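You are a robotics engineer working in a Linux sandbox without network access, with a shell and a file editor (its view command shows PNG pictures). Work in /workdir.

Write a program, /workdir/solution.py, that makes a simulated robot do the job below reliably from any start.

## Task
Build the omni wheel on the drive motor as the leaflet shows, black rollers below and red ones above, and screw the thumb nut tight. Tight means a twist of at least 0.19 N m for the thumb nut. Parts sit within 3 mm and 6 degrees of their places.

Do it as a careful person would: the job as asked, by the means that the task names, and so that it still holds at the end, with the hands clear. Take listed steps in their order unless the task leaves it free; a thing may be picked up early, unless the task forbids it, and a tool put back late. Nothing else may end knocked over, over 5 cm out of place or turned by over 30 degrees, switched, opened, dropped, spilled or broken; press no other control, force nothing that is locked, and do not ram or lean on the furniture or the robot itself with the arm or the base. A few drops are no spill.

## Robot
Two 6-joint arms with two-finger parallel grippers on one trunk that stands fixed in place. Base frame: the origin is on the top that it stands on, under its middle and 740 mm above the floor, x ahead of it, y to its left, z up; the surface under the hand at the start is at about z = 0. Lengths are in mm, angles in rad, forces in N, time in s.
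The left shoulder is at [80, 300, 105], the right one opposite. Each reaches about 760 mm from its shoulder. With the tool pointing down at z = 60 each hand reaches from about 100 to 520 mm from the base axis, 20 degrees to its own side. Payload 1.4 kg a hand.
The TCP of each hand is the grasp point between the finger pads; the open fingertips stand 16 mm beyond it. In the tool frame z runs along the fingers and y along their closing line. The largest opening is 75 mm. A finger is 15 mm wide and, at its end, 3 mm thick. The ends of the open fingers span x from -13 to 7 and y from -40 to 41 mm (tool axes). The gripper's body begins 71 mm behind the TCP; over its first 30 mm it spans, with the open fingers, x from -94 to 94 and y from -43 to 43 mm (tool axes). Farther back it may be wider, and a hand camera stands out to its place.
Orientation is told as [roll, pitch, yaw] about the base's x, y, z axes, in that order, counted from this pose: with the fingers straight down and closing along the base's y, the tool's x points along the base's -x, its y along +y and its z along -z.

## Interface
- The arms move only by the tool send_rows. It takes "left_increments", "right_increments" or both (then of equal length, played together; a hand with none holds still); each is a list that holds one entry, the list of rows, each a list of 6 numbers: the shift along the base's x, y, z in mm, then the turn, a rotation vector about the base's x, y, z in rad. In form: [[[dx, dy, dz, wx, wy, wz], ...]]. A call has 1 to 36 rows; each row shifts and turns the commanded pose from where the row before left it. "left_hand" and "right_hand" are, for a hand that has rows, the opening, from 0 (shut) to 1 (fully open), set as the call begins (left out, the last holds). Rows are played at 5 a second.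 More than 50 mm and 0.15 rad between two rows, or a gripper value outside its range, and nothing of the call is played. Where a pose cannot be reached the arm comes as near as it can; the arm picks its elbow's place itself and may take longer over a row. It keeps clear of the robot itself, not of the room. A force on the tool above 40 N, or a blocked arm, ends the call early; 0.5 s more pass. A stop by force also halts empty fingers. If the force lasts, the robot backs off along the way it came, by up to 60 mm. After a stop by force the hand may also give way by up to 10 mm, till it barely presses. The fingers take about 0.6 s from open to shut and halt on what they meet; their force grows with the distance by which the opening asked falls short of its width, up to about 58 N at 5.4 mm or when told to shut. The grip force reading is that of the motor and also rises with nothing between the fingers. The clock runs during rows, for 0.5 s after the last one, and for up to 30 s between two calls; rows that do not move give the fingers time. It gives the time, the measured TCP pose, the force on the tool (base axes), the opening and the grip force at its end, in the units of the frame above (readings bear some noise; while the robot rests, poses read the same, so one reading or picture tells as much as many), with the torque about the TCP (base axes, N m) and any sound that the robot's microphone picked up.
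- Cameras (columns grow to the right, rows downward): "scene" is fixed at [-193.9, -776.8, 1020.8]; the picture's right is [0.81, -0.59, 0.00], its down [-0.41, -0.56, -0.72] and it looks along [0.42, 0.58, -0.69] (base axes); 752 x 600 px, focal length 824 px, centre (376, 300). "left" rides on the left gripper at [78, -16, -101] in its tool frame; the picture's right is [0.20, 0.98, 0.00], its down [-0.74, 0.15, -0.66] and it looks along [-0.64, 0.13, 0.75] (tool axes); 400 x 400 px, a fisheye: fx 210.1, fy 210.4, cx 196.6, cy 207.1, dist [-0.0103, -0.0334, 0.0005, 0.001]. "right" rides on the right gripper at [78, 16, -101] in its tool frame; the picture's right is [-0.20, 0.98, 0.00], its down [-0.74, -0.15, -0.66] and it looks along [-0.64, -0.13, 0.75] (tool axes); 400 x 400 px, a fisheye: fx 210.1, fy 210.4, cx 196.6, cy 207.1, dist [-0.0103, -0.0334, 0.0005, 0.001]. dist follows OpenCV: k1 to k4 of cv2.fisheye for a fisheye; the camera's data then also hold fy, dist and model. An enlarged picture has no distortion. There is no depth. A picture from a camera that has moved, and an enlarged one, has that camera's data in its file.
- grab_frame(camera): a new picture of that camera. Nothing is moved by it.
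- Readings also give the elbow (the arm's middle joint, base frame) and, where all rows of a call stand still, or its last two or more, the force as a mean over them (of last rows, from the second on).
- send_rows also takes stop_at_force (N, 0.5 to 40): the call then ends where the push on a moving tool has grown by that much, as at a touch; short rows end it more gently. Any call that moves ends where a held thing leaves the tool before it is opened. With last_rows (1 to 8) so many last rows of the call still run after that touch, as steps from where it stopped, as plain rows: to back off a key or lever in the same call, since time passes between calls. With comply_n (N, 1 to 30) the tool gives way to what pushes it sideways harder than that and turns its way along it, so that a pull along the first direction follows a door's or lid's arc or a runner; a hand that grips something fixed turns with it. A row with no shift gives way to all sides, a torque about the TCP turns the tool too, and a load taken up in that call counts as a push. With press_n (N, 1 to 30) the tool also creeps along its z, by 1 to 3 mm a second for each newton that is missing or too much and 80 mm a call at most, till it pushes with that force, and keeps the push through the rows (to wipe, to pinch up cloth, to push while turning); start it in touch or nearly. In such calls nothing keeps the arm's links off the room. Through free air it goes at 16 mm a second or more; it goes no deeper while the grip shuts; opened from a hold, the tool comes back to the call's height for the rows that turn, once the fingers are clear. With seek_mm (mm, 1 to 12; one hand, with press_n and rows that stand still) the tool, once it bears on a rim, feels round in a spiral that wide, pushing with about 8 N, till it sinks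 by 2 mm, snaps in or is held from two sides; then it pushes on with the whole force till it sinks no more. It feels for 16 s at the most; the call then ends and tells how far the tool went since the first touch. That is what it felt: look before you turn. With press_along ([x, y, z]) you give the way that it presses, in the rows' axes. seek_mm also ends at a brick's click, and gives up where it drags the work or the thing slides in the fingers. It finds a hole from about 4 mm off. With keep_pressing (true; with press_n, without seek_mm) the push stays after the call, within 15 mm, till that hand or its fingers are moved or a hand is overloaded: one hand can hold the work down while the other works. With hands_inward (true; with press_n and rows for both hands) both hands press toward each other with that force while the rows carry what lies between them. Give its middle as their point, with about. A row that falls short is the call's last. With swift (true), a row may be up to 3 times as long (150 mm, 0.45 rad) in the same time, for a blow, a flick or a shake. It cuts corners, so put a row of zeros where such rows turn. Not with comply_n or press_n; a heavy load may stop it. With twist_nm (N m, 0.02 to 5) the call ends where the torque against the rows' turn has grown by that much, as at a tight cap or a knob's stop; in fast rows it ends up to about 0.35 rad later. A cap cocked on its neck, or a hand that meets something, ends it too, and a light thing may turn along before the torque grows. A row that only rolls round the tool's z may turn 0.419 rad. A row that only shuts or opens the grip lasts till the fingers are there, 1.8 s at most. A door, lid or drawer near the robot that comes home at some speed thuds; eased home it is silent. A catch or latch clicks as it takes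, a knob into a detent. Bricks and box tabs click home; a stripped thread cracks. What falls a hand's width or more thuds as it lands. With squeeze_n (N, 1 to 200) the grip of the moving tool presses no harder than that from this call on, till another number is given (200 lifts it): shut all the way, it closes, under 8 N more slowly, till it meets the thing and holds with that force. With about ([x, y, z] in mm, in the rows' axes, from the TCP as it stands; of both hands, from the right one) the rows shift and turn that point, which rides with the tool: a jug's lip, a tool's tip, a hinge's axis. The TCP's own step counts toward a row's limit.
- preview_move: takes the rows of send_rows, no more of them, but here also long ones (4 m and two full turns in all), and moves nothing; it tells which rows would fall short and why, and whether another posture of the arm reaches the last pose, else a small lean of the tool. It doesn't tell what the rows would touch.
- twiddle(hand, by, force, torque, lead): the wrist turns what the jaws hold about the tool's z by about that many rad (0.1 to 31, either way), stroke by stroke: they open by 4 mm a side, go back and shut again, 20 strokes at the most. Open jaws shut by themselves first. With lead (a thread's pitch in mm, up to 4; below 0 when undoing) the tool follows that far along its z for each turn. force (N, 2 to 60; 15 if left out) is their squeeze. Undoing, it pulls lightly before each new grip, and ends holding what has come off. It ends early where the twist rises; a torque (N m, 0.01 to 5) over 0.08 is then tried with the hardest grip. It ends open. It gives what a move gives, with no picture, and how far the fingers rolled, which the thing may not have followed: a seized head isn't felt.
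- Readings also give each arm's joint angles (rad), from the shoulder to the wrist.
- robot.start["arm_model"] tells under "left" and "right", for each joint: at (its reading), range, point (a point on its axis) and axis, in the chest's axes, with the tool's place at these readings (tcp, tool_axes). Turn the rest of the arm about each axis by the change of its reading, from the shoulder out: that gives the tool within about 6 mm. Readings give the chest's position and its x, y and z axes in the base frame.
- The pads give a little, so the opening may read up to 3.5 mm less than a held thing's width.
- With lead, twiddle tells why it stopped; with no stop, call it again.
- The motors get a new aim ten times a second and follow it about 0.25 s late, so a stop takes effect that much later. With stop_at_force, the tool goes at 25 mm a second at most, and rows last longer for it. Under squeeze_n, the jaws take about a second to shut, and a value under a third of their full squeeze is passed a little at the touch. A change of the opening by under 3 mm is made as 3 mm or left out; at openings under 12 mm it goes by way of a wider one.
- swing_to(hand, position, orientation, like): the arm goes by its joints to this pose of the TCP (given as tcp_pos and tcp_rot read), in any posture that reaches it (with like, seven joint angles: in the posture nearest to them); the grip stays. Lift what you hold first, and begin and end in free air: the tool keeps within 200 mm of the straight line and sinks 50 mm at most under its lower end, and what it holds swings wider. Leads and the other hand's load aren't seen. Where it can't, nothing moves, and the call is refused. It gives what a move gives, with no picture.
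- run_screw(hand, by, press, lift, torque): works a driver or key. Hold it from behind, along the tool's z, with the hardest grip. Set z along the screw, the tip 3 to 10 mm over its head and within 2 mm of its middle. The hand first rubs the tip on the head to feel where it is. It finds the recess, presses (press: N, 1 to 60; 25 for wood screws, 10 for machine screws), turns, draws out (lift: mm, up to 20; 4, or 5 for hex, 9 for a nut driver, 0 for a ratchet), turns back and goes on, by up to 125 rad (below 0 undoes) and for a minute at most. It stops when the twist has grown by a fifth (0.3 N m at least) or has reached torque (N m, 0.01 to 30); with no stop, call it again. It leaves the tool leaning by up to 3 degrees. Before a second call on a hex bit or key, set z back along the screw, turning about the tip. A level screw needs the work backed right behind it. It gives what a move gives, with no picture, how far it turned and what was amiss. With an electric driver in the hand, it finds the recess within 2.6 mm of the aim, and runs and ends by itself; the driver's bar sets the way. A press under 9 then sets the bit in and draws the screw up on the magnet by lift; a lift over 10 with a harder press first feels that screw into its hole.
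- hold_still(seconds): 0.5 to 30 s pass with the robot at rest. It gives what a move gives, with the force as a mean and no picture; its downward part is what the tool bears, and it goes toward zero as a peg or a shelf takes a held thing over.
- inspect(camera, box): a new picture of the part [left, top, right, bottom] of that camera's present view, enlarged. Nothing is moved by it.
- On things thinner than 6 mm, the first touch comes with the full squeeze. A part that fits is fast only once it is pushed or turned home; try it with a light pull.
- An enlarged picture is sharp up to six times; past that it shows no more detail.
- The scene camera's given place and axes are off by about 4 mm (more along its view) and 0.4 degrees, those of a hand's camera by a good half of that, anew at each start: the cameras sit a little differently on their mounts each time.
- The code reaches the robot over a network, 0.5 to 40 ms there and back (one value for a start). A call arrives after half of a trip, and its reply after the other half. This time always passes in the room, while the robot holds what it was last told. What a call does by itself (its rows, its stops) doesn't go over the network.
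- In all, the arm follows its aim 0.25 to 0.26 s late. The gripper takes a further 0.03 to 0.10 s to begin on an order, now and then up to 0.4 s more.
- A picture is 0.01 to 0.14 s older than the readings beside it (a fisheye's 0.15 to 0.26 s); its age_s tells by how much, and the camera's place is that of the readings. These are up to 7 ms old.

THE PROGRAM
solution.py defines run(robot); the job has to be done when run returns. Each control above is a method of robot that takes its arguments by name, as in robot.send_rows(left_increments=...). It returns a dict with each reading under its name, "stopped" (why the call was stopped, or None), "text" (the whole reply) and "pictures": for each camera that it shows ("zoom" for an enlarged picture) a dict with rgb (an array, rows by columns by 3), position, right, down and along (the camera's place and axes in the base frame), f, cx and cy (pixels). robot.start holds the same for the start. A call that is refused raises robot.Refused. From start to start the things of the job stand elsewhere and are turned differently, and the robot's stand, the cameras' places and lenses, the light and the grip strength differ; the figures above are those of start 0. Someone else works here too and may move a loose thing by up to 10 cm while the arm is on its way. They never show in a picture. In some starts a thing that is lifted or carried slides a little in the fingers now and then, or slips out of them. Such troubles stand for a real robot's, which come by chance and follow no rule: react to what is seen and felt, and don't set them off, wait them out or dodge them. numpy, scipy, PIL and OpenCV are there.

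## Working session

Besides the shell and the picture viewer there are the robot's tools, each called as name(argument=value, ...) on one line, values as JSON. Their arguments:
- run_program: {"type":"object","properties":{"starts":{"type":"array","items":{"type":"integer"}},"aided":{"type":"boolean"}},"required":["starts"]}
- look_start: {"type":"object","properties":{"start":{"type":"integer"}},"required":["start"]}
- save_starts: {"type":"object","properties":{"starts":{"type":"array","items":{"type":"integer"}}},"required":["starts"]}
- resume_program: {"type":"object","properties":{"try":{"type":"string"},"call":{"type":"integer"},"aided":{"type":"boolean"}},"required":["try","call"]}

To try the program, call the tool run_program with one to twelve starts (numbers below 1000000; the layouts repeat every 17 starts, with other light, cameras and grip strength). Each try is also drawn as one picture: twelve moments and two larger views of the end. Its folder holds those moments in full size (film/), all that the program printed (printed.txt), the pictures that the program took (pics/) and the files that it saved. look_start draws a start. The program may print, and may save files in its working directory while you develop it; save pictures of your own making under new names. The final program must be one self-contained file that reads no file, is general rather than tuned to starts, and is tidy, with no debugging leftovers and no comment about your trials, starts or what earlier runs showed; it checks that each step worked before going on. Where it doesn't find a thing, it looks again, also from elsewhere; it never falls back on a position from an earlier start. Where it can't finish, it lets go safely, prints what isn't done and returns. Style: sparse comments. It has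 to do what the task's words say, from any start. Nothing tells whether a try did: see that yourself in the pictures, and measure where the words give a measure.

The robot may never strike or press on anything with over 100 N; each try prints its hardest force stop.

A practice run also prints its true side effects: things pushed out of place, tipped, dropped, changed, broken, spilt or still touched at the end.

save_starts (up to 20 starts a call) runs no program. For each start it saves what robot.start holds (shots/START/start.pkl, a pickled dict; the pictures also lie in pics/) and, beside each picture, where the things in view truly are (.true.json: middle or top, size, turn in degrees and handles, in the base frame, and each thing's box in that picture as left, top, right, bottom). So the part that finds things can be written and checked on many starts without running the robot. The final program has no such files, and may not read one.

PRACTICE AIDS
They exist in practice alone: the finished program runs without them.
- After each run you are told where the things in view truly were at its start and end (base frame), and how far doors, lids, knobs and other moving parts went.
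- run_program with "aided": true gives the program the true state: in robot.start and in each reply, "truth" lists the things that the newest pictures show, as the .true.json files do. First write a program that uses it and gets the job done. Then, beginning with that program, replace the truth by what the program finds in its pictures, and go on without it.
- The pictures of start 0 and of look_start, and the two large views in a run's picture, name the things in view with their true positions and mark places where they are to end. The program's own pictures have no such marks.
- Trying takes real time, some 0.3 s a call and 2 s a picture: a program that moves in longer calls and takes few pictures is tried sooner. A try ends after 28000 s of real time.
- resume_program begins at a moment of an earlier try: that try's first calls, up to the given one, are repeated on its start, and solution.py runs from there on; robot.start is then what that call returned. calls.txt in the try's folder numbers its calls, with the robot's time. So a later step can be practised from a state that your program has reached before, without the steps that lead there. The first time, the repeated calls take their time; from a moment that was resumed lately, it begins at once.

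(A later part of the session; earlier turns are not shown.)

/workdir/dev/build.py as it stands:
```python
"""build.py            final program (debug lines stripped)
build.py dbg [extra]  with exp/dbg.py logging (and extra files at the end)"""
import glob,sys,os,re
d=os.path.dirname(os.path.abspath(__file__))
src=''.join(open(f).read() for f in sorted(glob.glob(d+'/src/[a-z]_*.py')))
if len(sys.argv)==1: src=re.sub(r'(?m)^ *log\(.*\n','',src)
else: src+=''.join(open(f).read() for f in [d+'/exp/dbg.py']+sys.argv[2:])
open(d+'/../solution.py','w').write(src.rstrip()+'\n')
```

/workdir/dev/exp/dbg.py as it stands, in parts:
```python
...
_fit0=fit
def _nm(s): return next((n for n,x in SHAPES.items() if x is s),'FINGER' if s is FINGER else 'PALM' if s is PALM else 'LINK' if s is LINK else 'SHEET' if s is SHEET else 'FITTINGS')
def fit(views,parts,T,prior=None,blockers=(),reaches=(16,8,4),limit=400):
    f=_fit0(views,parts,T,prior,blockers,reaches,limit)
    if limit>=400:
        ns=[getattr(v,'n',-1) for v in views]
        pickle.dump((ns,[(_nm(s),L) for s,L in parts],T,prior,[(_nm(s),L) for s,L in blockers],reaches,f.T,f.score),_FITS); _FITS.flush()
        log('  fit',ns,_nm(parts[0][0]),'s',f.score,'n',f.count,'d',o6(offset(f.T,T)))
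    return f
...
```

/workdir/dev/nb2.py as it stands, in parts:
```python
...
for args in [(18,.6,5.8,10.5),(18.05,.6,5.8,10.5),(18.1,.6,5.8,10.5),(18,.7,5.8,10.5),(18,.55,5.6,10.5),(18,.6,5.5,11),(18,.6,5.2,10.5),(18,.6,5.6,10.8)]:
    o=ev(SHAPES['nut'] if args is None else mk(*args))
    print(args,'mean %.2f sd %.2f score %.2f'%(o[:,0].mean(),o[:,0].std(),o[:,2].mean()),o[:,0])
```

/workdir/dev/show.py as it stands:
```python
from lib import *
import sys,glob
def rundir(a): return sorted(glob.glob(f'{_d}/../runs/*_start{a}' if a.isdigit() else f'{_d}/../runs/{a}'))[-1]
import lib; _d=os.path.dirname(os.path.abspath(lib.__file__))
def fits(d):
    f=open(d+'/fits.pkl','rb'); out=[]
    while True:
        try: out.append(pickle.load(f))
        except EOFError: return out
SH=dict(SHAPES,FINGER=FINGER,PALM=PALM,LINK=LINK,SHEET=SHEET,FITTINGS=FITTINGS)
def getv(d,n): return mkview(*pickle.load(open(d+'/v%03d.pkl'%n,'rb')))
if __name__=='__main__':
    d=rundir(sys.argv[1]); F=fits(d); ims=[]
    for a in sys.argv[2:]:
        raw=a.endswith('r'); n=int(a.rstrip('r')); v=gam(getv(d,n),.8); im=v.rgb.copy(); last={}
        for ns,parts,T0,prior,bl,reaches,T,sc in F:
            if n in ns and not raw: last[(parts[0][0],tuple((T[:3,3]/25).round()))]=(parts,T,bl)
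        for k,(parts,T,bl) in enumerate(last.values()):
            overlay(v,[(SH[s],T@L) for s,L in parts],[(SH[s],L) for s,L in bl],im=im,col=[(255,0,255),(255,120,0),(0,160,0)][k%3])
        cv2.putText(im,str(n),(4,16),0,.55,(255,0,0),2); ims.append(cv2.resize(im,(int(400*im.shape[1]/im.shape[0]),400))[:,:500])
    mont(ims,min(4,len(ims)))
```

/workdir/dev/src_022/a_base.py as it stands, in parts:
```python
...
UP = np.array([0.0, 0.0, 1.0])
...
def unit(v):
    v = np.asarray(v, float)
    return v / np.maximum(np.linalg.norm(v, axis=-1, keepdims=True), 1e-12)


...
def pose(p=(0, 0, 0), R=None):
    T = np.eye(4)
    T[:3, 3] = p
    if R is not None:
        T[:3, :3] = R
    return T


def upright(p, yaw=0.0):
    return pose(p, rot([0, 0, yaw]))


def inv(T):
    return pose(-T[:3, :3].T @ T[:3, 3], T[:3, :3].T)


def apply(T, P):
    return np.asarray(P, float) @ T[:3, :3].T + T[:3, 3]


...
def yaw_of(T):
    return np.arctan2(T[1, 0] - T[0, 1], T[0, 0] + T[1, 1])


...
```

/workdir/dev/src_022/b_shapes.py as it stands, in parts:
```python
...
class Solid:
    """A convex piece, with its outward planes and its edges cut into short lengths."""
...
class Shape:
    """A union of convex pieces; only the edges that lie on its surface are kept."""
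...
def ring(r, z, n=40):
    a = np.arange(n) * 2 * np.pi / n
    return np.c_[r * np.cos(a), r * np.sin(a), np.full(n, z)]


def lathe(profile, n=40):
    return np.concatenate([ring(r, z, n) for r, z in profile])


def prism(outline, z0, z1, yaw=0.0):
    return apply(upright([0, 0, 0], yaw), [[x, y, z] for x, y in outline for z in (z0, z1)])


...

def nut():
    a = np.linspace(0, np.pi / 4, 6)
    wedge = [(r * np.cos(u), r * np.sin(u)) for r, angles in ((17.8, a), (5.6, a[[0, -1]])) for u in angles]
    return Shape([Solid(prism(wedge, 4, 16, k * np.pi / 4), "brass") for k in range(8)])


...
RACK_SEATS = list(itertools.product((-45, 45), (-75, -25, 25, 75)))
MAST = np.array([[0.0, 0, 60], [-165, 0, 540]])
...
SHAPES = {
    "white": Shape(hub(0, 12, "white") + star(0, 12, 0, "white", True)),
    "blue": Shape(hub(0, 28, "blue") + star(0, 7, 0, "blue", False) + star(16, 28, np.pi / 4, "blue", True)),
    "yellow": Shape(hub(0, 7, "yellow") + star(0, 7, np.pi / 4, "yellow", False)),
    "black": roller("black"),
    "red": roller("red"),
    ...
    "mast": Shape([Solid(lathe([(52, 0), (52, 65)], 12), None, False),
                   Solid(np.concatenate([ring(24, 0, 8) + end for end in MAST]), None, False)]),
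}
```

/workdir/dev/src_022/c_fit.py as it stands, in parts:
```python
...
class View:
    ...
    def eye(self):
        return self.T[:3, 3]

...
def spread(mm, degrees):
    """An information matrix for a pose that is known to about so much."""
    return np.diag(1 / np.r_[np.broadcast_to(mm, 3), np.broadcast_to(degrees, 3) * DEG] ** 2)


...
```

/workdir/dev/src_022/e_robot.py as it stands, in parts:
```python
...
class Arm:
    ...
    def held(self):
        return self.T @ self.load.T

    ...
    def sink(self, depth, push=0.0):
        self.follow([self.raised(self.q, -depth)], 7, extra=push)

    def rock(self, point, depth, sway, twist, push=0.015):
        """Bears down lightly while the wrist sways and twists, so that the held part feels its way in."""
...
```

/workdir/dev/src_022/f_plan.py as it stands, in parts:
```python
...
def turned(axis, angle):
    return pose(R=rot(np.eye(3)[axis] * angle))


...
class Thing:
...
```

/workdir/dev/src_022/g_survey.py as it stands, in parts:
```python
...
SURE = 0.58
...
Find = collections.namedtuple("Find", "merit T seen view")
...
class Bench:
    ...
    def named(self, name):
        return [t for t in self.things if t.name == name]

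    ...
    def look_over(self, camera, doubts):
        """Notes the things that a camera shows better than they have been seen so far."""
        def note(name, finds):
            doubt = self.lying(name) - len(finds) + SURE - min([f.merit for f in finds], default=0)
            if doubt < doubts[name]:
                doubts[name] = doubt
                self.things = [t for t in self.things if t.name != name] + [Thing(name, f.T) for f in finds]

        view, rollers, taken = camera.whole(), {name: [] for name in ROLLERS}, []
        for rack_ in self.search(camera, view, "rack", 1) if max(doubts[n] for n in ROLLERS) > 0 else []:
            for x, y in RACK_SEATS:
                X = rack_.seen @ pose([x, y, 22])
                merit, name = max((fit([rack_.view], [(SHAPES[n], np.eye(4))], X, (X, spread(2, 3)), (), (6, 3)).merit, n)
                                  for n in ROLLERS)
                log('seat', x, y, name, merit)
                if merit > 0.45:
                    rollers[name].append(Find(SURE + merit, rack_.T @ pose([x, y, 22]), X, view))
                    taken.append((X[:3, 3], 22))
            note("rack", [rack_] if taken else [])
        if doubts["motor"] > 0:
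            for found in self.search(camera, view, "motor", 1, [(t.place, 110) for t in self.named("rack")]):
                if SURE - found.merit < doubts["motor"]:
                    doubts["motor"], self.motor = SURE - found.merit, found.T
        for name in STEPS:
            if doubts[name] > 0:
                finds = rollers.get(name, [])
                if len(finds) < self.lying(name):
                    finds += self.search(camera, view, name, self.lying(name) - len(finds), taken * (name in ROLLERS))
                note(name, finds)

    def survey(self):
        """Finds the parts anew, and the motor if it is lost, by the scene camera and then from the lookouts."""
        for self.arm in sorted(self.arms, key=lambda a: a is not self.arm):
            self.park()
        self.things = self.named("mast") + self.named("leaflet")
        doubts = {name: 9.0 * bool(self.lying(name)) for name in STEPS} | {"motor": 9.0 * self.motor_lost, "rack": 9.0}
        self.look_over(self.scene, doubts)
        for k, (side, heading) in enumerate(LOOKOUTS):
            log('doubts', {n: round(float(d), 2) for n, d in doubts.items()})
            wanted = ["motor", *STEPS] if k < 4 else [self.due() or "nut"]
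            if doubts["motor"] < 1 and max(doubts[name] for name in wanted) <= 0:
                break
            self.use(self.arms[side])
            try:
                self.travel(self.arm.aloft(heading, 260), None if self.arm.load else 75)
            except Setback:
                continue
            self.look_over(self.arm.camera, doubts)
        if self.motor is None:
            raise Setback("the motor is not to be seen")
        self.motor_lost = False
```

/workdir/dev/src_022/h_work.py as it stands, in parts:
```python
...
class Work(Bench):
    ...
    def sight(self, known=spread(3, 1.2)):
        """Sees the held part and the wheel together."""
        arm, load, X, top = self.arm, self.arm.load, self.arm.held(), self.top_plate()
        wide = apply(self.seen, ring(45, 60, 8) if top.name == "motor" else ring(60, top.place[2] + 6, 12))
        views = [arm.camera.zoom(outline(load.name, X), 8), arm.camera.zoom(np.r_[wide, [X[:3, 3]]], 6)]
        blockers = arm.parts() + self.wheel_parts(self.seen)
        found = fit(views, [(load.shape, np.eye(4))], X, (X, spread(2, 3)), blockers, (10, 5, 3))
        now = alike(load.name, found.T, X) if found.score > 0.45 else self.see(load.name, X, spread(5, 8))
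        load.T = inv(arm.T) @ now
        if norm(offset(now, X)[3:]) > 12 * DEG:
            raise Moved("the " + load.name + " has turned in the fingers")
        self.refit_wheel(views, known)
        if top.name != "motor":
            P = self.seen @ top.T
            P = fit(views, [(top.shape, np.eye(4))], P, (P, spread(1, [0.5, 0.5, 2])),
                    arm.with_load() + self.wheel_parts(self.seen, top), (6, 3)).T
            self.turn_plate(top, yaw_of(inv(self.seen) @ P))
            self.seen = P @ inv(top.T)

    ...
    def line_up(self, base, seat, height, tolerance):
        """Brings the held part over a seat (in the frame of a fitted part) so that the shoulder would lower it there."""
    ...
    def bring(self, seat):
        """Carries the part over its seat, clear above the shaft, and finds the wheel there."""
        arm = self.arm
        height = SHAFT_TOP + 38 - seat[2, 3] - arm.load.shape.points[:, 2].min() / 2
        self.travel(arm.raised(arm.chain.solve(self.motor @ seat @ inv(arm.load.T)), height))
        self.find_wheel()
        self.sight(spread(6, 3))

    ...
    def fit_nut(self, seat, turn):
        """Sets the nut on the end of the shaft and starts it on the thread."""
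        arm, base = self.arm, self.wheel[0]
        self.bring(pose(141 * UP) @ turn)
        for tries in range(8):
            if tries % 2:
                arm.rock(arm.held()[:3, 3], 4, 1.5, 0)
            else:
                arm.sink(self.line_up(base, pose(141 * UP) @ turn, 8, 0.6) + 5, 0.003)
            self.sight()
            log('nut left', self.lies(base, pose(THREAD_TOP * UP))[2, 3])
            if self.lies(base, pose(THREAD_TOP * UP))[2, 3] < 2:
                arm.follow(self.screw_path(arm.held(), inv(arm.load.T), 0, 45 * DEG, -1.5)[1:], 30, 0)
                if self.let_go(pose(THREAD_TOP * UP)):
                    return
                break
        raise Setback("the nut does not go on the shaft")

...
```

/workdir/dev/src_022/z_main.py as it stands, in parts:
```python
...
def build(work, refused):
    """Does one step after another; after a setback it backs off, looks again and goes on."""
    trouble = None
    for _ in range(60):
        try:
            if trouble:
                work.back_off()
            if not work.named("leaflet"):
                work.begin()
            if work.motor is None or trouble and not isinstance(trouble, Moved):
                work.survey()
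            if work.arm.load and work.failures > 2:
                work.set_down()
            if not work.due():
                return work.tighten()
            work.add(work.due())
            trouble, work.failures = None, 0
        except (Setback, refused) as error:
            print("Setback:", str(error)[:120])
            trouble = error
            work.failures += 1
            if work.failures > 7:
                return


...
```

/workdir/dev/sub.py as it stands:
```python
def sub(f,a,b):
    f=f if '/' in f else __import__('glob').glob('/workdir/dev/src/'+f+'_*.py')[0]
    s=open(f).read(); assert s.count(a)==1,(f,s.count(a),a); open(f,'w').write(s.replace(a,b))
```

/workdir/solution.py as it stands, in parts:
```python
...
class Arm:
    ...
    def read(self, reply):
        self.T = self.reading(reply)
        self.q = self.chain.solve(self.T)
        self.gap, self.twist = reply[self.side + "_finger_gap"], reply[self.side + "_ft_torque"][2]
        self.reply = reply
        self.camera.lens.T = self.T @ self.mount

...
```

```bash
cd /workdir/dev; cat sub.py; cat > ed1.py <<'E'
from sub import sub
sub('b','''def nut():
    a = np.linspace(0, np.pi / 4, 6)
    wedge = [(r * np.cos(u), r * np.sin(u)) for r, angles in ((17.8, a), (5.6, a[[0, -1]])) for u in angles]
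    return Shape([Solid(prism(wedge, 4, 16, k * np.pi / 4), "brass") for k in range(8)])
''','''def nut(detailed=False):
    rim = [(18.05, 4), (18.05, 15.4), (17.45, 16)] if detailed else [(17.8, 4), (17.8, 16)]
    wedge = np.concatenate([ring(r, z)[:6] for r, z in rim] + [ring(5.6, z, 8)[:2] for z in (4, 16)])
    pieces = [apply(upright([0, 0, 0], k * np.pi / 4), wedge) for k in range(8)]
    return Shape([Solid(p, "brass") for p in pieces + [lathe([(10.9, 0), (10.9, 4.5)])] * detailed])
''')
sub('b','''                   Solid(np.concatenate([ring(24, 0, 8) + end for end in MAST]), None, False)]),
}
''','''                   Solid(np.concatenate([ring(24, 0, 8) + end for end in MAST]), None, False)]),
}
CLOSE_UPS = SHAPES | {"nut": nut(True)}
''')
sub('h','found = fit(views, [(load.shape, np.eye(4))], X, (X, spread(2, 3)), blockers, (10, 5, 3))','found = fit(views, [(CLOSE_UPS[load.name], np.eye(4))], X, (X, spread(2, 3)), blockers, (10, 5, 3))')
sub('h','''        """Sets the nut on the end of the shaft and starts it on the thread."""
        arm, base = self.arm, self.wheel[0]
        self.bring(pose(141 * UP) @ turn)
        for tries in range(8):
            if tries % 2:
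                arm.rock(arm.held()[:3, 3], 4, 1.5, 0)
            else:
                arm.sink(self.line_up(base, pose(141 * UP) @ turn, 8, 0.6) + 5, 0.003)
''','''        """Sets the nut on the shaft, aiming nearer or farther if it catches, and starts it on the thread."""
        arm, base, tip = self.arm, self.wheel[0], pose(141 * UP) @ turn
        self.bring(tip)
        away = -unit((inv(arm.load.T) @ arm.mount)[:3, 3] * [1, 1, 0])
        for aim, rocking in itertools.product((0, 2.5, -2.5, 0, 5, -5), (False, True)):
            if rocking:
                arm.rock(arm.held()[:3, 3], 4, 1.5, 0)
            else:
                arm.sink(self.line_up(base, tip @ pose(aim * away), 8, 0.6) + 5, 0.003)
''')
sub('g','''            for x, y in RACK_SEATS:
                X = rack_.seen @ pose([x, y, 22])
''','''            stand = next((t.T @ turned(2, np.pi * round(yaw_of(inv(t.T) @ rack_.T) / np.pi))
                          for t in self.named("rack")), rack_.T)
            for x, y in RACK_SEATS:
                X = rack_.seen @ pose([x, y, 22])
''')
sub('g','Find(SURE + merit, rack_.T @ pose([x, y, 22]), X, view)','Find(SURE + merit, stand @ pose([x, y, 22]), X, view)')
sub('g','''            note("rack", [rack_] if taken else [])
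''','''            if taken and not self.named("rack"):
                self.things.append(Thing("rack", stand))
''')
sub('g','''| {"motor": 9.0 * self.motor_lost, "rack": 9.0}''','''| {"motor": 9.0 * self.motor_lost}''')
sub('z','work.failures > 7','work.failures > 9')
E
python3 ed1.py; sed -i 's/def _nm(s): return next((n for n,x in SHAPES.items() if x is s),/def _nm(s): return next((n for n,x in [*SHAPES.items(),*CLOSE_UPS.items()] if x is s),/' exp/dbg.py; sed -i 's/^for args in .*/for args in [None,1]:/; s/else mk(\*args)/else CLOSE_UPS["nut"]/' nb2.py; python3 nb2.py; cat mock.py
```

```text
def sub(f,a,b):
    f=f if '/' in f else __import__('glob').glob('/workdir/dev/src/'+f+'_*.py')[0]
    s=open(f).read(); assert s.count(a)==1,(f,s.count(a),a); open(f,'w').write(s.replace(a,b))
None mean 0.07 sd 1.39 score 0.73 [ 0.5  1.  -0.1 -0.3 -0.4  1.   1.5  1.3 -0.8 -1.9 -0.9 -0.5 -1.  -1.8  1.5  0.8 -0.8  0.6 -1.1 -1.2 -0.9  0.6  4.6]
1 mean -0.10 sd 0.50 score 0.68 [ 0.  -0.1  0.3 -0.2  0.4 -0.3  0.   0.6 -0.2 -1.1 -0.  -0.4 -0.2 -1.   0.1  0.5 -0.7 -0.2 -0.5  0.1 -0.6  1.1  0.1]
# control-flow check with a perfect robot and perfect sight:  python3 mock.py START [skip]
import sys,glob,os
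exec(open('lib.py').read().replace("os.path.dirname(os.path.abspath(__file__))","'/workdir/dev'"))
exec(open('src/z_main.py').read())
s=int(sys.argv[1]); W=[None]; NZ=[136.]; CALLS=collections.Counter()
class R:
    class Refused(Exception): pass
    def __init__(r):
        r.start=startof(s); r.now=dict(r.start); r.aim={}
    def show(r,side,T):
        r.now[side+'_tcp_pos']=T[:3,3].tolist(); r.now[side+'_tcp_rot']=Rotation.from_matrix(T[:3,:3]@DOWN).as_euler('xyz').tolist()
        r.now['stopped']=None; r.now['text']=''; return dict(r.now)
    def send_rows(r,**k):
        CALLS['rows']+=1
        side='left' if 'left_increments' in k else 'right'; arm=W[0].arms[side=='right']
        T=r.aim.get(side,arm.reading(r.start)); rows=k[side+'_increments'][0]; assert 1<=len(rows)<=36
        CALLS['t']+=.2*len(rows)+.5
        for x in rows:
            assert norm(x[:3])<=50 and norm(x[3:])<=.15; T=nudged(T,np.array(x))
        r.aim[side]=T
        if side+'_hand' in k:
            g=75*k[side+'_hand']; r.now[side+'_finger_gap']=g or WIDTH[W[0].due() or 'nut']
        r.now[side+'_ft_torque']=[0,0,.5 if NZ[0]<128 and r.now[side+'_finger_gap']<40 else .1]
        return r.show(side,arm.chain.forward(arm.chain.solve(T)+SAG))
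    def swing_to(r,hand,position,orientation,like):
        CALLS['swing']+=1; r.aim[hand]=W[0].arms[hand=='right'].T; return r.show(hand,r.aim[hand])
def whole(self): CALLS['pic']+=1; return self.lens
Camera.whole=whole; Camera.zoom=lambda self,P,m=0: whole(self)
def fit(views,parts,T,prior=None,*a):
    if prior is not None and prior[1] is ON_SHAFT:
        NZ[0]=max(NZ[0]-.5,127.5); T=shifted(T,(NZ[0]-T[2,3])*UP)
    return Fit(T,.9,300)
def lock_on(view,name,starts,*a): return Fit(starts[0],.9,300)
hunt=lambda *a,**k: []
def begin(self):
    W[0]=self; L=layout(s)
    for a in self.arms: a.follow([a.aloft(-25,320)])
    for n,T in L:
        if n=='motor': self.motor=T
        elif n in SHAPES: self.things.append(Thing(n,T))
    if not self.named('rack'): self.things.append(Thing('rack',rackof(L)))
    if not self.named('leaflet'): self.things.append(Thing('leaflet',pose([2000,0,0])))
    if len(sys.argv)>2:
        while self.due()!=sys.argv[2]:
            n=self.due(); self.wheel.append(Thing(n,self.free_seats(n)[0])); self.things.remove(self.named(n)[0])
Bench.begin=begin; Bench.survey=lambda self: None
if os.environ.get('V'):
    def log(*a): print(*a)
run(R()); print(s,dict(CALLS))
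```

```bash
cd /workdir/dev; time python3 mock.py 10 yellow; python3 build.py dbg; python3 -c "import ast;ast.parse(open('../solution.py').read())"
```

```text
The wheel is built and the nut is tight.
10 {'rows': 152, 't': 308.79999999999995, 'swing': 8, 'pic': 67}
real	0m6.285s
user	0m6.677s
sys	0m0.116s
```

run_program(starts=[101,102,103,104,105,106,107,108,109,110,111,112], aided=false)

```text
start 101: the program ran to its end; ended at 934 s after 727 calls; force stops 0; side effects: none; picture: runs/023_start101/film.png
truly, at the start (base frame, mm): drive motor middle [348.0, 52.0, 72.0], turned 153.0 degrees; white star plate middle [186.0, 137.0, 6.0], turned -90.0 degrees; blue star plate middle [205.0, 422.0, 23.0], turned -33.0 degrees; yellow star plate middle [442.0, 227.0, 18.0], turned -83.0 degrees; black roller middle [280.0, -142.0, 22.0], turned -77.0 degrees; black roller middle [349.0, -218.0, 22.0], turned -77.0 degrees; black roller middle [378.0, -120.0, 22.0], turned -77.0 degrees; black roller middle [446.0, -196.0, 22.0], turned -77.0 degrees; red roller middle [300.0, -229.0, 22.0], turned -77.0 degrees; red roller middle [329.0, -131.0, 22.0], turned -77.0 degrees; red roller middle [398.0, -207.0, 22.0], turned -77.0 degrees; red roller middle [426.0, -108.0, 22.0], turned -77.0 degrees; thumb nut middle [577.0, -188.0, 8.0], turned -140.0 degrees; round block middle [442.0, 227.0, 7.0], turned -83.0 degrees; round block middle [310.0, 240.0, 7.0], turned -90.0 degrees; roller rack middle [364.0, -169.0, 13.0], turned -77.0 degrees
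truly, at the end (base frame, mm): drive motor middle [348.0, 52.0, 72.0], turned 153.0 degrees; white star plate middle [348.0, 52.0, 86.0], turned -119.0 degrees; blue star plate middle [348.0, 52.0, 106.0], turned 151.0 degrees; yellow star plate middle [348.0, 52.0, 124.0], turned -118.0 degrees; black roller middle [388.0, 30.0, 89.0], turned -119.0 degrees; black roller middle [371.0, 92.0, 89.0], turned -29.0 degrees; black roller middle [326.0, 11.0, 89.0], turned -29.0 degrees; black roller middle [307.0, 74.0, 89.0], turned 61.0 degrees; red roller middle [392.0, 65.0, 117.0], turned -73.0 degrees; red roller middle [360.0, 8.0, 117.0], turned -164.0 degrees; red roller middle [335.0, 96.0, 117.0], turned 16.0 degrees; red roller middle [304.0, 39.0, 117.0], turned -74.0 degrees; thumb nut middle [348.0, 52.0, 135.0], turned -83.0 degrees; round block middle [249.0, 391.0, 7.0], turned -96.0 degrees; round block middle [310.0, 240.0, 7.0], turned -90.0 degrees; roller rack middle [362.0, -169.0, 13.0], turned -77.0 degrees
The wheel is built and the nut is tight.

start 102: the program ran to its end; ended at 890 s after 667 calls; force stops 0; side effects: none; picture: runs/023_start102/film.png
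truly, at the start (base frame, mm): drive motor middle [306.0, -49.0, 72.0], turned -79.0 degrees; white star plate middle [257.0, 181.0, 20.0], turned -108.0 degrees; blue star plate middle [344.0, 416.0, 14.0], turned -60.0 degrees; yellow star plate middle [432.0, 213.0, 18.0], turned -110.0 degrees; black roller middle [356.0, -203.0, 22.0], turned -117.0 degrees; black roller middle [359.0, -306.0, 22.0], turned -117.0 degrees; black roller middle [445.0, -249.0, 22.0], turned -117.0 degrees; black roller middle [448.0, -352.0, 22.0], turned -117.0 degrees; red roller middle [315.0, -283.0, 22.0], turned -117.0 degrees; red roller middle [400.0, -226.0, 22.0], turned -117.0 degrees; red roller middle [403.0, -329.0, 22.0], turned -117.0 degrees; red roller middle [489.0, -272.0, 22.0], turned -117.0 degrees; thumb nut middle [477.0, 35.0, 8.0], turned -148.0 degrees; roller rack middle [402.0, -278.0, 13.0], turned -117.0 degrees; round block middle [397.0, 352.0, 7.0], turned -115.0 degrees; round block middle [432.0, 213.0, 7.0], turned -110.0 degrees
truly, at the end (base frame, mm): drive motor middle [306.0, -49.0, 72.0], turned -79.0 degrees; white star plate middle [306.0, -50.0, 86.0], turned -79.0 degrees; blue star plate middle [307.0, -50.0, 106.0], turned -169.0 degrees; yellow star plate middle [306.0, -50.0, 124.0], turned -170.0 degrees; black roller middle [352.0, -42.0, 89.0], turned -79.0 degrees; black roller middle [261.0, -59.0, 89.0], turned -79.0 degrees; black roller middle [314.0, -95.0, 89.0], turned -169.0 degrees; black roller middle [297.0, -5.0, 89.0], turned -169.0 degrees; red roller middle [281.0, -88.0, 117.0], turned -34.0 degrees; red roller middle [269.0, -24.0, 117.0], turned -124.0 degrees; red roller middle [332.0, -12.0,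 117.0], turned 146.0 degrees; red roller middle [344.0, -75.0, 117.0], turned -124.0 degrees; thumb nut middle [306.0, -49.0, 135.0], turned -77.0 degrees; round block middle [397.0, 352.0, 7.0], turned -115.0 degrees; round block middle [277.0, 198.0, 7.0], turned -116.0 degrees; roller rack middle [403.0, -278.0, 13.0], turned -117.0 degrees
Setback: the motor lies elsewhere
Setback: the motor lies elsewhere
The wheel is built and the nut is tight.

start 103: the program ran to its end; ended at 986 s after 707 calls; force stops 0; side effects: none; picture: runs/023_start103/film.png
truly, at the start (base frame, mm): drive motor middle [309.0, 23.0, 72.0], turned 68.0 degrees; white star plate middle [156.0, 171.0, 6.0], turned 179.0 degrees; blue star plate middle [428.0, 455.0, 26.0], turned 125.0 degrees; yellow star plate middle [431.0, 244.0, 18.0], turned -90.0 degrees; black roller middle [251.0, -147.0, 22.0], turned -98.0 degrees; black roller middle [289.0, -243.0, 22.0], turned -98.0 degrees; black roller middle [350.0, -160.0, 22.0], turned -98.0 degrees; black roller middle [388.0, -256.0, 22.0], turned -98.0 degrees; red roller middle [239.0, -236.0, 22.0], turned -98.0 degrees; red roller middle [301.0, -153.0, 22.0], turned -98.0 degrees; red roller middle [338.0, -249.0, 22.0], turned -98.0 degrees; red roller middle [400.0, -166.0, 22.0], turned -98.0 degrees; thumb nut middle [459.0, 20.0, 8.0], turned 80.0 degrees; round block middle [431.0, 244.0, 7.0], turned -90.0 degrees; round block middle [310.0, 240.0, 7.0], turned -90.0 degrees; roller rack middle [320.0, -201.0, 13.0], turned -98.0 degrees
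truly, at the end (base frame, mm): drive motor middle [309.0, 23.0, 72.0], turned 68.0 degrees; white star plate middle [309.0, 22.0, 86.0], turned 158.0 degrees; blue star plate middle [309.0, 22.0, 106.0], turned -22.0 degrees; yellow star plate middle [309.0, 22.0, 124.0], turned 157.0 degrees; black roller middle [327.0, 65.0, 89.0], turned -22.0 degrees; black roller middle [291.0, -20.0, 89.0], turned 158.0 degrees; black roller middle [351.0, 4.0, 89.0], turned -112.0 degrees; black roller middle [266.0, 39.0, 89.0], turned -112.0 degrees; red roller middle [293.0, 65.0, 117.0], turned 23.0 degrees; red roller middle [327.0, -21.0, 117.0], turned -157.0 degrees; red roller middle [267.0, 4.0, 117.0], turned -67.0 degrees; red roller middle [352.0, 39.0, 117.0], turned -67.0 degrees; thumb nut middle [309.0, 23.0, 135.0], turned -176.0 degrees; round block middle [310.0, 240.0, 7.0], turned -90.0 degrees; roller rack middle [318.0, -201.0, 13.0], turned -97.0 degrees; round block middle [468.0, 447.0, 7.0], turned -61.0 degrees
Setback: the blue lies elsewhere
Setback: stopped in row 7 (left hand): the held thing left the tool; the commanded pose is now the measured one
The wheel is built and the nut is tight.

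start 104: the program ran to its end; ended at 922 s after 671 calls; force stops 0; side effects: none; picture: runs/023_start104/film.png
truly, at the start (base frame, mm): drive motor middle [232.0, 80.0, 72.0], turned -13.0 degrees; white star plate middle [219.0, 259.0, 18.0], turned 18.0 degrees; blue star plate middle [225.0, 534.0, 14.0], turned -135.0 degrees; yellow star plate middle [375.0, 350.0, 18.0], turned -82.0 degrees; black roller middle [186.0, -119.0, 22.0], turned -86.0 degrees; black roller middle [243.0, -205.0, 22.0], turned -86.0 degrees; black roller middle [286.0, -111.0, 22.0], turned -86.0 degrees; black roller middle [343.0, -197.0, 22.0], turned -86.0 degrees; red roller middle [193.0, -209.0, 22.0], turned -86.0 degrees; red roller middle [236.0, -115.0, 22.0], turned -86.0 degrees; red roller middle [293.0, -201.0, 22.0], turned -86.0 degrees; red roller middle [336.0, -108.0, 22.0], turned -86.0 degrees; thumb nut middle [349.0, 90.0, 8.0], turned 15.0 degrees; round block middle [375.0, 350.0, 7.0], turned -82.0 degrees; round block middle [241.0, 291.0, 7.0], turned -87.0 degrees; roller rack middle [265.0, -158.0, 13.0], turned -86.0 degrees
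truly, at the end (base frame, mm): drive motor middle [232.0, 80.0, 72.0], turned -13.0 degrees; white star plate middle [232.0, 80.0, 86.0], turned -14.0 degrees; blue star plate middle [233.0, 80.0, 106.0], turned 76.0 degrees; yellow star plate middle [233.0, 80.0, 124.0], turned 166.0 degrees; black roller middle [277.0, 70.0, 89.0], turned -104.0 degrees; black roller middle [221.0, 36.0, 89.0], turned -14.0 degrees; black roller middle [187.0, 91.0, 89.0], turned -104.0 degrees; black roller middle [243.0, 125.0, 89.0], turned -14.0 degrees; red roller middle [194.0, 56.0, 117.0], turned -59.0 degrees; red roller middle [272.0, 104.0, 117.0], turned -59.0 degrees; red roller middle [209.0, 119.0, 117.0], turned 31.0 degrees; red roller middle [257.0, 41.0, 117.0], turned 31.0 degrees; thumb nut middle [232.0, 80.0, 135.0], turned 107.0 degrees; round block middle [242.0, 291.0, 7.0], turned -87.0 degrees; round block middle [310.0, 493.0, 7.0], turned -53.0 degrees; round block middle [375.0, 350.0, 7.0], turned -82.0 degrees
Setback: the nut needs another hold
The wheel is built and the nut is tight.

start 105: the program ran to its end; ended at 1109 s after 853 calls; force stops 0; side effects: none; picture: runs/023_start105/film.png
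truly, at the start (base frame, mm): drive motor middle [304.0, -117.0, 72.0], turned 18.0 degrees; white star plate middle [299.0, 98.0, 15.0], turned 91.0 degrees; blue star plate middle [344.0, 333.0, 21.0], turned 33.0 degrees; yellow star plate middle [445.0, 77.0, 18.0], turned -97.0 degrees; black roller middle [173.0, -302.0, 22.0], turned -74.0 degrees; black roller middle [246.0, -374.0, 22.0], turned -74.0 degrees; black roller middle [269.0, -274.0, 22.0], turned -74.0 degrees; black roller middle [342.0, -346.0, 22.0], turned -74.0 degrees; red roller middle [198.0, -388.0, 22.0], turned -74.0 degrees; red roller middle [221.0, -288.0, 22.0], turned -74.0 degrees; red roller middle [294.0, -360.0, 22.0], turned -74.0 degrees; red roller middle [317.0, -260.0, 22.0], turned -74.0 degrees; thumb nut middle [550.0, -341.0, 8.0], turned -131.0 degrees; round block middle [402.0, 281.0, 7.0], turned -104.0 degrees; roller rack middle [258.0, -324.0, 13.0], turned -74.0 degrees; round block middle [330.0, 145.0, 7.0], turned -94.0 degrees
truly, at the end (base frame, mm): drive motor middle [304.0, -117.0, 72.0], turned 18.0 degrees; white star plate middle [304.0, -117.0, 86.0], turned 17.0 degrees; blue star plate middle [304.0, -116.0, 106.0], turned -73.0 degrees; yellow star plate middle [304.0, -116.0, 124.0], turned -73.0 degrees; black roller middle [317.0, -161.0, 89.0], turned 17.0 degrees; black roller middle [290.0, -73.0, 89.0], turned 17.0 degrees; black roller middle [260.0, -130.0, 89.0], turned -73.0 degrees; black roller middle [348.0, -104.0, 89.0], turned 107.0 degrees; red roller middle [344.0, -138.0, 117.0], turned 62.0 degrees; red roller middle [282.0, -157.0, 117.0], turned -28.0 degrees; red roller middle [325.0, -76.0, 117.0], turned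 -28.0 degrees; red roller middle [263.0, -95.0, 117.0], turned -118.0 degrees; thumb nut middle [304.0, -117.0, 135.0], turned -22.0 degrees; roller rack middle [260.0, -324.0, 13.0], turned -74.0 degrees; round block middle [402.0, 281.0, 7.0], turned -104.0 degrees; round block middle [330.0, 146.0, 7.0], turned -94.0 degrees
Setback: the hand does not get to the black
Setback: the hand does not get to the black
Setback: the hand does not get to the black
Setback: stopped in row 2 (right hand): the arm was blocked (arm near the robot's body); the commanded pose is now the measured o
Setback: the hand does not get to the black
Setback: the hand does not get to the black
Setback: stopped in row 2 (right hand): the arm was blocked (arm near the robot's body); the commanded pose is now the measured o
The wheel is built and the nut is tight.

start 106: the program ran to its end; ended at 940 s after 687 calls; force stops 0; side effects: none; picture: runs/023_start106/film.png
truly, at the start (base frame, mm): drive motor middle [318.0, 1.0, 72.0], turned 115.0 degrees; white star plate middle [183.0, -111.0, 6.0], turned 69.0 degrees; blue star plate middle [-150.0, 103.0, 24.0], turned 131.0 degrees; yellow star plate middle [173.0, 175.0, 18.0], turned -59.0 degrees; black roller middle [332.0, -287.0, 22.0], turned -20.0 degrees; black roller middle [434.0, -270.0, 22.0], turned -20.0 degrees; black roller middle [366.0, -193.0, 22.0], turned -20.0 degrees; black roller middle [468.0, -176.0, 22.0], turned -20.0 degrees; red roller middle [417.0, -317.0, 22.0], turned -20.0 degrees; red roller middle [349.0, -240.0, 22.0], turned -20.0 degrees; red roller middle [451.0, -223.0, 22.0], turned -20.0 degrees; red roller middle [383.0, -146.0, 22.0], turned -20.0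 degrees; thumb nut middle [471.0, -55.0, 8.0], turned 11.0 degrees; wheel leaflet middle [404.0, 284.0, 133.0], turned -44.0 degrees; roller rack middle [400.0, -231.0, 13.0], turned -20.0 degrees; round block middle [173.0, 175.0, 7.0], turned -59.0 degrees
truly, at the end (base frame, mm): drive motor middle [318.0, 1.0, 72.0], turned 115.0 degrees; white star plate middle [318.0, 1.0, 86.0], turned 25.0 degrees; blue star plate middle [318.0, 1.0, 106.0], turned -155.0 degrees; yellow star plate middle [318.0, 1.0, 124.0], turned -64.0 degrees; black roller middle [337.0, -41.0, 89.0], turned 26.0 degrees; black roller middle [359.0, 20.0, 89.0], turned 115.0 degrees; black roller middle [276.0, -19.0, 89.0], turned 116.0 degrees; black roller middle [298.0, 43.0, 89.0], turned 25.0 degrees; red roller middle [333.0, 44.0, 117.0], turned -20.0 degrees; red roller middle [361.0, -15.0, 117.0], turned 70.0 degrees; red roller middle [275.0, 16.0, 117.0], turned 71.0 degrees; red roller middle [302.0, -43.0, 117.0], turned -19.0 degrees; thumb nut middle [318.0, 1.0, 135.0], turned 86.0 degrees; wheel leaflet middle [404.0, 284.0, 133.0], turned -44.0 degrees; round block middle [173.0, 176.0, 7.0], turned -59.0 degrees; roller rack middle [400.0, -232.0, 13.0], turned -20.0 degrees
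Setback: the motor lies elsewhere
Setback: the blue lies elsewhere
Setback: the motor lies elsewhere
Setback: the nut lies elsewhere
The wheel is built and the nut is tight.

start 107: the program ran to its end; ended at 998 s after 729 calls; force stops 0; side effects: none; picture: runs/023_start107/film.png
truly, at the start (base frame, mm): drive motor middle [370.0, -104.0, 72.0], turned -84.0 degrees; white star plate middle [140.0, -36.0, 6.0], turned 113.0 degrees; blue star plate middle [263.0, 366.0, 23.0], turned -50.0 degrees; yellow star plate middle [412.0, 167.0, 18.0], turned -63.0 degrees; black roller middle [227.0, -261.0, 22.0], turned -88.0 degrees; black roller middle [280.0, -350.0, 22.0], turned -88.0 degrees; black roller middle [327.0, -258.0, 22.0], turned -88.0 degrees; black roller middle [380.0, -347.0, 22.0], turned -88.0 degrees; red roller middle [230.0, -351.0, 22.0], turned -88.0 degrees; red roller middle [277.0, -260.0, 22.0], turned -88.0 degrees; red roller middle [330.0, -348.0, 22.0], turned -88.0 degrees; red roller middle [377.0, -257.0, 22.0], turned -88.0 degrees; thumb nut middle [432.0, 48.0, 8.0], turned 113.0 degrees; roller rack middle [304.0, -304.0, 13.0], turned -88.0 degrees; round block middle [412.0, 167.0, 7.0], turned -63.0 degrees; round block middle [227.0, 319.0, 7.0], turned -109.0 degrees
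truly, at the end (base frame, mm): drive motor middle [370.0, -104.0, 72.0], turned -84.0 degrees; white star plate middle [370.0, -104.0, 86.0], turned 6.0 degrees; blue star plate middle [370.0, -104.0, 106.0], turned -175.0 degrees; yellow star plate middle [370.0, -104.0, 124.0], turned -174.0 degrees; black roller middle [375.0, -150.0, 89.0], turned 6.0 degrees; black roller middle [365.0, -58.0, 89.0], turned 6.0 degrees; black roller middle [324.0, -109.0, 89.0], turned -84.0 degrees; black roller middle [416.0, -99.0, 89.0], turned 96.0 degrees; red roller middle [341.0, -140.0, 117.0], turned -39.0 degrees; red roller middle [406.0, -133.0, 117.0], turned -130.0 degrees; red roller middle [399.0, -69.0, 117.0], turned -40.0 degrees; red roller middle [334.0, -75.0, 117.0], turned -129.0 degrees; thumb nut middle [370.0, -104.0, 135.0], turned -160.0 degrees; round block middle [227.0, 319.0, 7.0], turned -109.0 degrees; roller rack middle [302.0, -304.0, 13.0], turned -88.0 degrees; round block middle [260.0, 140.0, 7.0], turned -90.0 degrees
Setback: the motor lies elsewhere
Setback: the yellow lies elsewhere
Setback: the nut lies elsewhere
The wheel is built and the nut is tight.

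start 108: the program ran to its end; ended at 970 s after 748 calls; force stops 0; side effects: none; picture: runs/023_start108/film.png
truly, at the start (base frame, mm): drive motor middle [348.0, 47.0, 72.0], turned -4.0 degrees; white star plate middle [179.0, 155.0, 6.0], turned -174.0 degrees; blue star plate middle [454.0, 469.0, 14.0], turned -84.0 degrees; yellow star plate middle [433.0, 202.0, 18.0], turned -72.0 degrees; black roller middle [243.0, -96.0, 22.0], turned -93.0 degrees; black roller middle [288.0, -188.0, 22.0], turned -93.0 degrees; black roller middle [343.0, -101.0, 22.0], turned -93.0 degrees; black roller middle [388.0, -193.0, 22.0], turned -93.0 degrees; red roller middle [238.0, -186.0, 22.0], turned -93.0 degrees; red roller middle [293.0, -98.0, 22.0], turned -93.0 degrees; red roller middle [338.0, -191.0, 22.0], turned -93.0 degrees; red roller middle [393.0, -103.0, 22.0], turned -93.0 degrees; thumb nut middle [489.0, -21.0, 8.0], turned -109.0 degrees; round block middle [433.0, 202.0, 7.0], turned -72.0 degrees; round block middle [310.0, 240.0, 7.0], turned -90.0 degrees; round block middle [367.0, 417.0, 7.0], turned -73.0 degrees
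truly, at the end (base frame, mm): drive motor middle [348.0, 47.0, 72.0], turned -4.0 degrees; white star plate middle [348.0, 47.0, 86.0], turned 175.0 degrees; blue star plate middle [348.0, 47.0, 106.0], turned 176.0 degrees; yellow star plate middle [348.0, 47.0, 124.0], turned -5.0 degrees; black roller middle [344.0, 1.0, 89.0], turned -4.0 degrees; black roller middle [393.0, 44.0, 89.0], turned -95.0 degrees; black roller middle [302.0, 51.0, 89.0], turned -95.0 degrees; black roller middle [352.0, 92.0, 89.0], turned -5.0 degrees; red roller middle [383.0, 78.0, 117.0], turned -49.0 degrees; red roller middle [313.0, 17.0, 117.0], turned -49.0 degrees; red roller middle [377.0, 12.0, 117.0], turned -139.0 degrees; red roller middle [319.0, 82.0, 117.0], turned -139.0 degrees; thumb nut middle [348.0, 47.0, 135.0], turned 11.0 degrees; round block middle [367.0, 417.0, 7.0], turned -73.0 degrees; round block middle [310.0, 240.0, 7.0], turned -90.0 degrees; roller rack middle [314.0, -144.0, 13.0], turned -93.0 degrees
The wheel is built and the nut is tight.

start 109: the program ran to its end; ended at 947 s after 721 calls; force stops 0; side effects: none; picture: runs/023_start109/film.png
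truly, at the start (base frame, mm): drive motor middle [322.0, 116.0, 72.0], turned 7.0 degrees; white star plate middle [399.0, 451.0, 6.0], turned 131.0 degrees; blue star plate middle [200.0, 374.0, 14.0], turned -81.0 degrees; yellow star plate middle [464.0, 264.0, 18.0], turned -93.0 degrees; black roller middle [310.0, -141.0, 22.0], turned -117.0 degrees; black roller middle [314.0, -244.0, 22.0], turned -117.0 degrees; black roller middle [400.0, -186.0, 22.0], turned -117.0 degrees; black roller middle [404.0, -289.0, 22.0], turned -117.0 degrees; red roller middle [270.0, -221.0, 22.0], turned -117.0 degrees; red roller middle [355.0, -163.0, 22.0], turned -117.0 degrees; red roller middle [359.0, -266.0, 22.0], turned -117.0 degrees; red roller middle [444.0, -208.0, 22.0], turned -117.0 degrees; thumb nut middle [467.0, 36.0, 8.0], turned -155.0 degrees; round block middle [464.0, 264.0, 7.0], turned -93.0 degrees; roller rack middle [357.0, -215.0, 13.0], turned -117.0 degrees; round block middle [300.0, 390.0, 7.0], turned -90.0 degrees
truly, at the end (base frame, mm): drive motor middle [322.0, 116.0, 72.0], turned 7.0 degrees; white star plate middle [322.0, 116.0, 86.0], turned 97.0 degrees; blue star plate middle [322.0, 116.0, 106.0], turned -83.0 degrees; yellow star plate middle [322.0, 116.0, 124.0], turned -83.0 degrees; black roller middle [328.0, 70.0, 89.0], turned 7.0 degrees; black roller middle [367.0, 121.0, 89.0], turned -83.0 degrees; black roller middle [316.0, 161.0, 89.0], turned -173.0 degrees; black roller middle [276.0, 110.0, 89.0], turned -83.0 degrees; red roller middle [351.0, 152.0, 117.0], turned -38.0 degrees; red roller middle [358.0, 88.0, 117.0], turned 52.0 degrees; red roller middle [286.0, 144.0, 117.0], turned -128.0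 degrees; red roller middle [294.0, 80.0, 117.0], turned -38.0 degrees; thumb nut middle [322.0, 116.0, 135.0], turned -145.0 degrees; round block middle [300.0, 390.0, 7.0], turned -90.0 degrees; round block middle [260.0, 240.0, 7.0], turned -90.0 degrees; roller rack middle [358.0, -215.0, 13.0], turned -117.0 degrees
Setback: the motor lies elsewhere
The wheel is built and the nut is tight.

start 110: the program ran to its end; ended at 954 s after 670 calls; force stops 0; side effects: none; picture: runs/023_start110/film.png
truly, at the start (base frame, mm): drive motor middle [338.0, -104.0, 72.0], turned 17.0 degrees; white star plate middle [154.0, -15.0, 6.0], turned -102.0 degrees; blue star plate middle [257.0, 284.0, 24.0], turned 173.0 degrees; yellow star plate middle [458.0, 207.0, 18.0], turned -79.0 degrees; black roller middle [268.0, -274.0, 22.0], turned -105.0 degrees; black roller middle [293.0, -374.0, 22.0], turned -105.0 degrees; black roller middle [364.0, -300.0, 22.0], turned -105.0 degrees; black roller middle [389.0, -400.0, 22.0], turned -105.0 degrees; red roller middle [244.0, -361.0, 22.0], turned -105.0 degrees; red roller middle [316.0, -287.0, 22.0], turned -105.0 degrees; red roller middle [341.0, -387.0, 22.0], turned -105.0 degrees; red roller middle [413.0, -313.0, 22.0], turned -105.0 degrees; thumb nut middle [377.0, 34.0, 8.0], turned -171.0 degrees; roller rack middle [329.0, -337.0, 13.0], turned -105.0 degrees; round block middle [458.0, 207.0, 7.0], turned -79.0 degrees; round block middle [269.0, 236.0, 7.0], turned -58.0 degrees
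truly, at the end (base frame, mm): drive motor middle [338.0, -104.0, 72.0], turned 16.0 degrees; white star plate middle [338.0, -104.0, 86.0], turned -165.0 degrees; blue star plate middle [338.0, -104.0, 106.0], turned -164.0 degrees; yellow star plate middle [338.0, -104.0, 124.0], turned -164.0 degrees; black roller middle [350.0, -148.0, 89.0], turned -164.0 degrees; black roller middle [382.0, -91.0, 89.0], turned -74.0 degrees; black roller middle [293.0, -117.0, 89.0], turned -75.0 degrees; black roller middle [325.0, -60.0, 89.0], turned 15.0 degrees; red roller middle [317.0, -144.0, 117.0], turned -29.0 degrees; red roller middle [298.0, -82.0, 117.0], turned -119.0 degrees; red roller middle [360.0, -64.0, 117.0], turned -28.0 degrees; red roller middle [378.0, -126.0, 117.0], turned 62.0 degrees; thumb nut middle [338.0, -104.0, 135.0], turned -62.0 degrees; roller rack middle [326.0, -337.0, 13.0], turned -106.0 degrees; round block middle [269.0, 236.0, 7.0], turned -58.0 degrees; round block middle [310.0, 140.0, 7.0], turned -90.0 degrees
The wheel is built and the nut is tight.

start 111: the program ran to its end; ended at 1003 s after 743 calls; force stops 0; side effects: none; picture: runs/023_start111/film.png
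truly, at the start (base frame, mm): drive motor middle [364.0, 22.0, 72.0], turned -72.0 degrees; white star plate middle [273.0, 182.0, 14.0], turned 102.0 degrees; blue star plate middle [206.0, 479.0, 14.0], turned 134.0 degrees; yellow star plate middle [433.0, 226.0, 18.0], turned -67.0 degrees; black roller middle [251.0, -253.0, 22.0], turned -57.0 degrees; black roller middle [342.0, -302.0, 22.0], turned -57.0 degrees; black roller middle [335.0, -199.0, 22.0], turned -57.0 degrees; black roller middle [426.0, -247.0, 22.0], turned -57.0 degrees; red roller middle [300.0, -329.0, 22.0], turned -57.0 degrees; red roller middle [293.0, -226.0, 22.0], turned -57.0 degrees; red roller middle [384.0, -274.0, 22.0], turned -57.0 degrees; red roller middle [377.0, -172.0, 22.0], turned -57.0 degrees; thumb nut middle [485.0, 40.0, 8.0], turned 7.0 degrees; round block middle [433.0, 226.0, 7.0], turned -67.0 degrees; roller rack middle [339.0, -250.0, 13.0], turned -57.0 degrees; round block middle [310.0, 240.0, 7.0], turned -90.0 degrees
truly, at the end (base frame, mm): drive motor middle [364.0, 22.0, 72.0], turned -72.0 degrees; white star plate middle [364.0, 22.0, 86.0], turned 19.0 degrees; blue star plate middle [364.0, 22.0, 106.0], turned 19.0 degrees; yellow star plate middle [364.0, 22.0, 124.0], turned 19.0 degrees; black roller middle [378.0, -21.0, 89.0], turned 19.0 degrees; black roller middle [320.0, 7.0, 89.0], turned 109.0 degrees; black roller middle [407.0, 38.0, 89.0], turned -71.0 degrees; black roller middle [348.0, 65.0, 89.0], turned 19.0 degrees; red roller middle [322.0, 42.0, 117.0], turned 64.0 degrees; red roller middle [384.0, 64.0, 117.0], turned -26.0 degrees; red roller middle [405.0, 2.0, 117.0], turned 64.0 degrees; red roller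 middle [343.0, -19.0, 117.0], turned 154.0 degrees; thumb nut middle [364.0, 22.0, 135.0], turned 114.0 degrees; round block middle [244.0, 399.0, 7.0], turned -111.0 degrees; roller rack middle [338.0, -251.0, 13.0], turned -57.0 degrees; round block middle [310.0, 240.0, 7.0], turned -90.0 degrees
The wheel is built and the nut is tight.

start 112: the program crashed; ended at 1269 s after 1190 calls; force stops 0; side effects: ow roller0 is still touched; picture: runs/023_start112/film.png
truly, at the start (base frame, mm): drive motor middle [481.0, 47.0, 72.0], turned 103.0 degrees; white star plate middle [413.0, -182.0, 6.0], turned -49.0 degrees; blue star plate middle [694.0, 124.0, 14.0], turned 43.0 degrees; yellow star plate middle [666.0, -149.0, 18.0], turned -172.0 degrees; black roller middle [231.0, -28.0, 22.0], turned -166.0 degrees; black roller middle [155.0, -99.0, 22.0], turned -166.0 degrees; black roller middle [255.0, -125.0, 22.0], turned -166.0 degrees; black roller middle [180.0, -196.0, 22.0], turned -166.0 degrees; red roller middle [143.0, -50.0, 22.0], turned -166.0 degrees; red roller middle [243.0, -77.0, 22.0], turned -166.0 degrees; red roller middle [167.0, -147.0, 22.0], turned -166.0 degrees; red roller middle [267.0, -174.0, 22.0], turned -166.0 degrees; thumb nut middle [536.0, -201.0, 8.0], turned -72.0 degrees; wheel leaflet middle [439.0, -389.0, 133.0], turned 179.0 degrees; roller rack middle [205.0, -112.0, 13.0], turned -166.0 degrees; round block middle [666.0, -149.0, 7.0], turned -172.0 degrees
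truly, at the end (base frame, mm): drive motor middle [481.0, 47.0, 72.0], turned 103.0 degrees; white star plate middle [481.0, 47.0, 86.0], turned 12.0 degrees; blue star plate middle [694.0, 124.0, 14.0], turned 43.0 degrees; yellow star plate middle [666.0, -149.0, 18.0], turned -172.0 degrees; black roller middle [483.0, 0.0, 106.0], turned -164.0 degrees; black roller middle [436.0, 36.0, 89.0], turned -78.0 degrees; black roller middle [526.0, 55.0, 89.0], turned 102.0 degrees; black roller middle [180.0, -195.0, 22.0], turned -166.0 degrees; red roller middle [143.0, -50.0, 22.0], turned -166.0 degrees; red roller middle [242.0, -76.0, 22.0], turned -166.0 degrees; red roller middle [167.0, -147.0, 22.0], turned -166.0 degrees; red roller middle [267.0, -173.0, 22.0], turned -166.0 degrees; thumb nut middle [536.0, -201.0, 8.0], turned -72.0 degrees; round block middle [667.0, 11.0, 7.0], turned -147.0 degrees; round block middle [666.0, -149.0, 7.0], turned -172.0 degrees; roller rack middle [205.0, -112.0, 13.0], turned -166.0 degrees
Setback: the hand does not get to the white
Setback: the black roller does not go in
Setback: the black roller does not go in
Setback: the black roller does not go in
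Setback: the black roller does not go in
Setback: the black roller does not go in
Setback: the black roller does not go in
Setback: the black roller does not go in
Traceback (most recent call last):
  File "solution.py", line 1690, in run
    build(work, robot.Refused)
    ~~~~~^^^^^^^^^^^^^^^^^^^^^
  File "solution.py", line 1678, in build
    work.add(work.due())
    ~~~~~~~~^^^^^^^^^^^^
  File "solution.py", line 1755, in _add
    log('ADD',name,'call',_P[0]+_N[0],'t',self.arm.reply['time'],'cpu',time.process_time()); _add0(self,name)
                                                                                             ~~~~~^^^^^^^^^^^
  File "solution.py", line 1644, in add
    (self.fit_plate if name in PLATES else self.fit_roller if name in ROLLERS else self.fit_nut)(seat, turn)
    ~~~~~~~~~~~~~~~~~~~~~~~~~~~~~~~~~~~~~~~~~~~~~~~~~~~~~~~~~~~~~~~~~~~~~~~~~~~~~~~~~~~~~~~~~~~~^^^^^^^^^^^^
  File "solution.py", line 1516, in fit_roller
    arm.sink(self.line_up(base, seat @ pose([aim, 0, 0]), 19.5, 0.6), 0.003)
             ~~~~~~~~~~~~^^^^^^^^^^^^^^^^^^^^^^^^^^^^^^^^^^^^^^^^^^^
  File "solution.py", line 1437, in line_up
    arm.trim(X[:3, 3], [*miss[:2], (height - above[2]) * (abs(height - above[2]) > 3)], turn[2])
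    ~~~~~~~~^^^^^^^^^^^^^^^^^^^^^^^^^^^^^^^^^^^^^^^^^^^^^^^^^^^^^^^^^^^^^^^^^^^^^^^^^^^^^^^^^^^^
  File "solution.py", line 888, in trim
    self.follow([self.raised(q, rise) if abs(rise) > 1.2 else q])
    ~~~~~~~~~~~^^^^^^^^^^^^^^^^^^^^^^^^^^^^^^^^^^^^^^^^^^^^^^^^^^
  File "solution.py", line 841, in follow
    self.play(postures + [postures[-1]] * 2 + [b] * 2, gap, **options)
    ~~~~~~~~~^^^^^^^^^^^^^^^^^^^^^^^^^^^^^^^^^^^^^^^^^^^^^^^^^^^^^^^^^
  File "solution.py", line 1750, in _play
    if _P[0]+_N[0]>1150: raise RuntimeError('budget')
                         ^^^^^^^^^^^^^^^^^^^^^^^^^^^^
RuntimeError: budget
```

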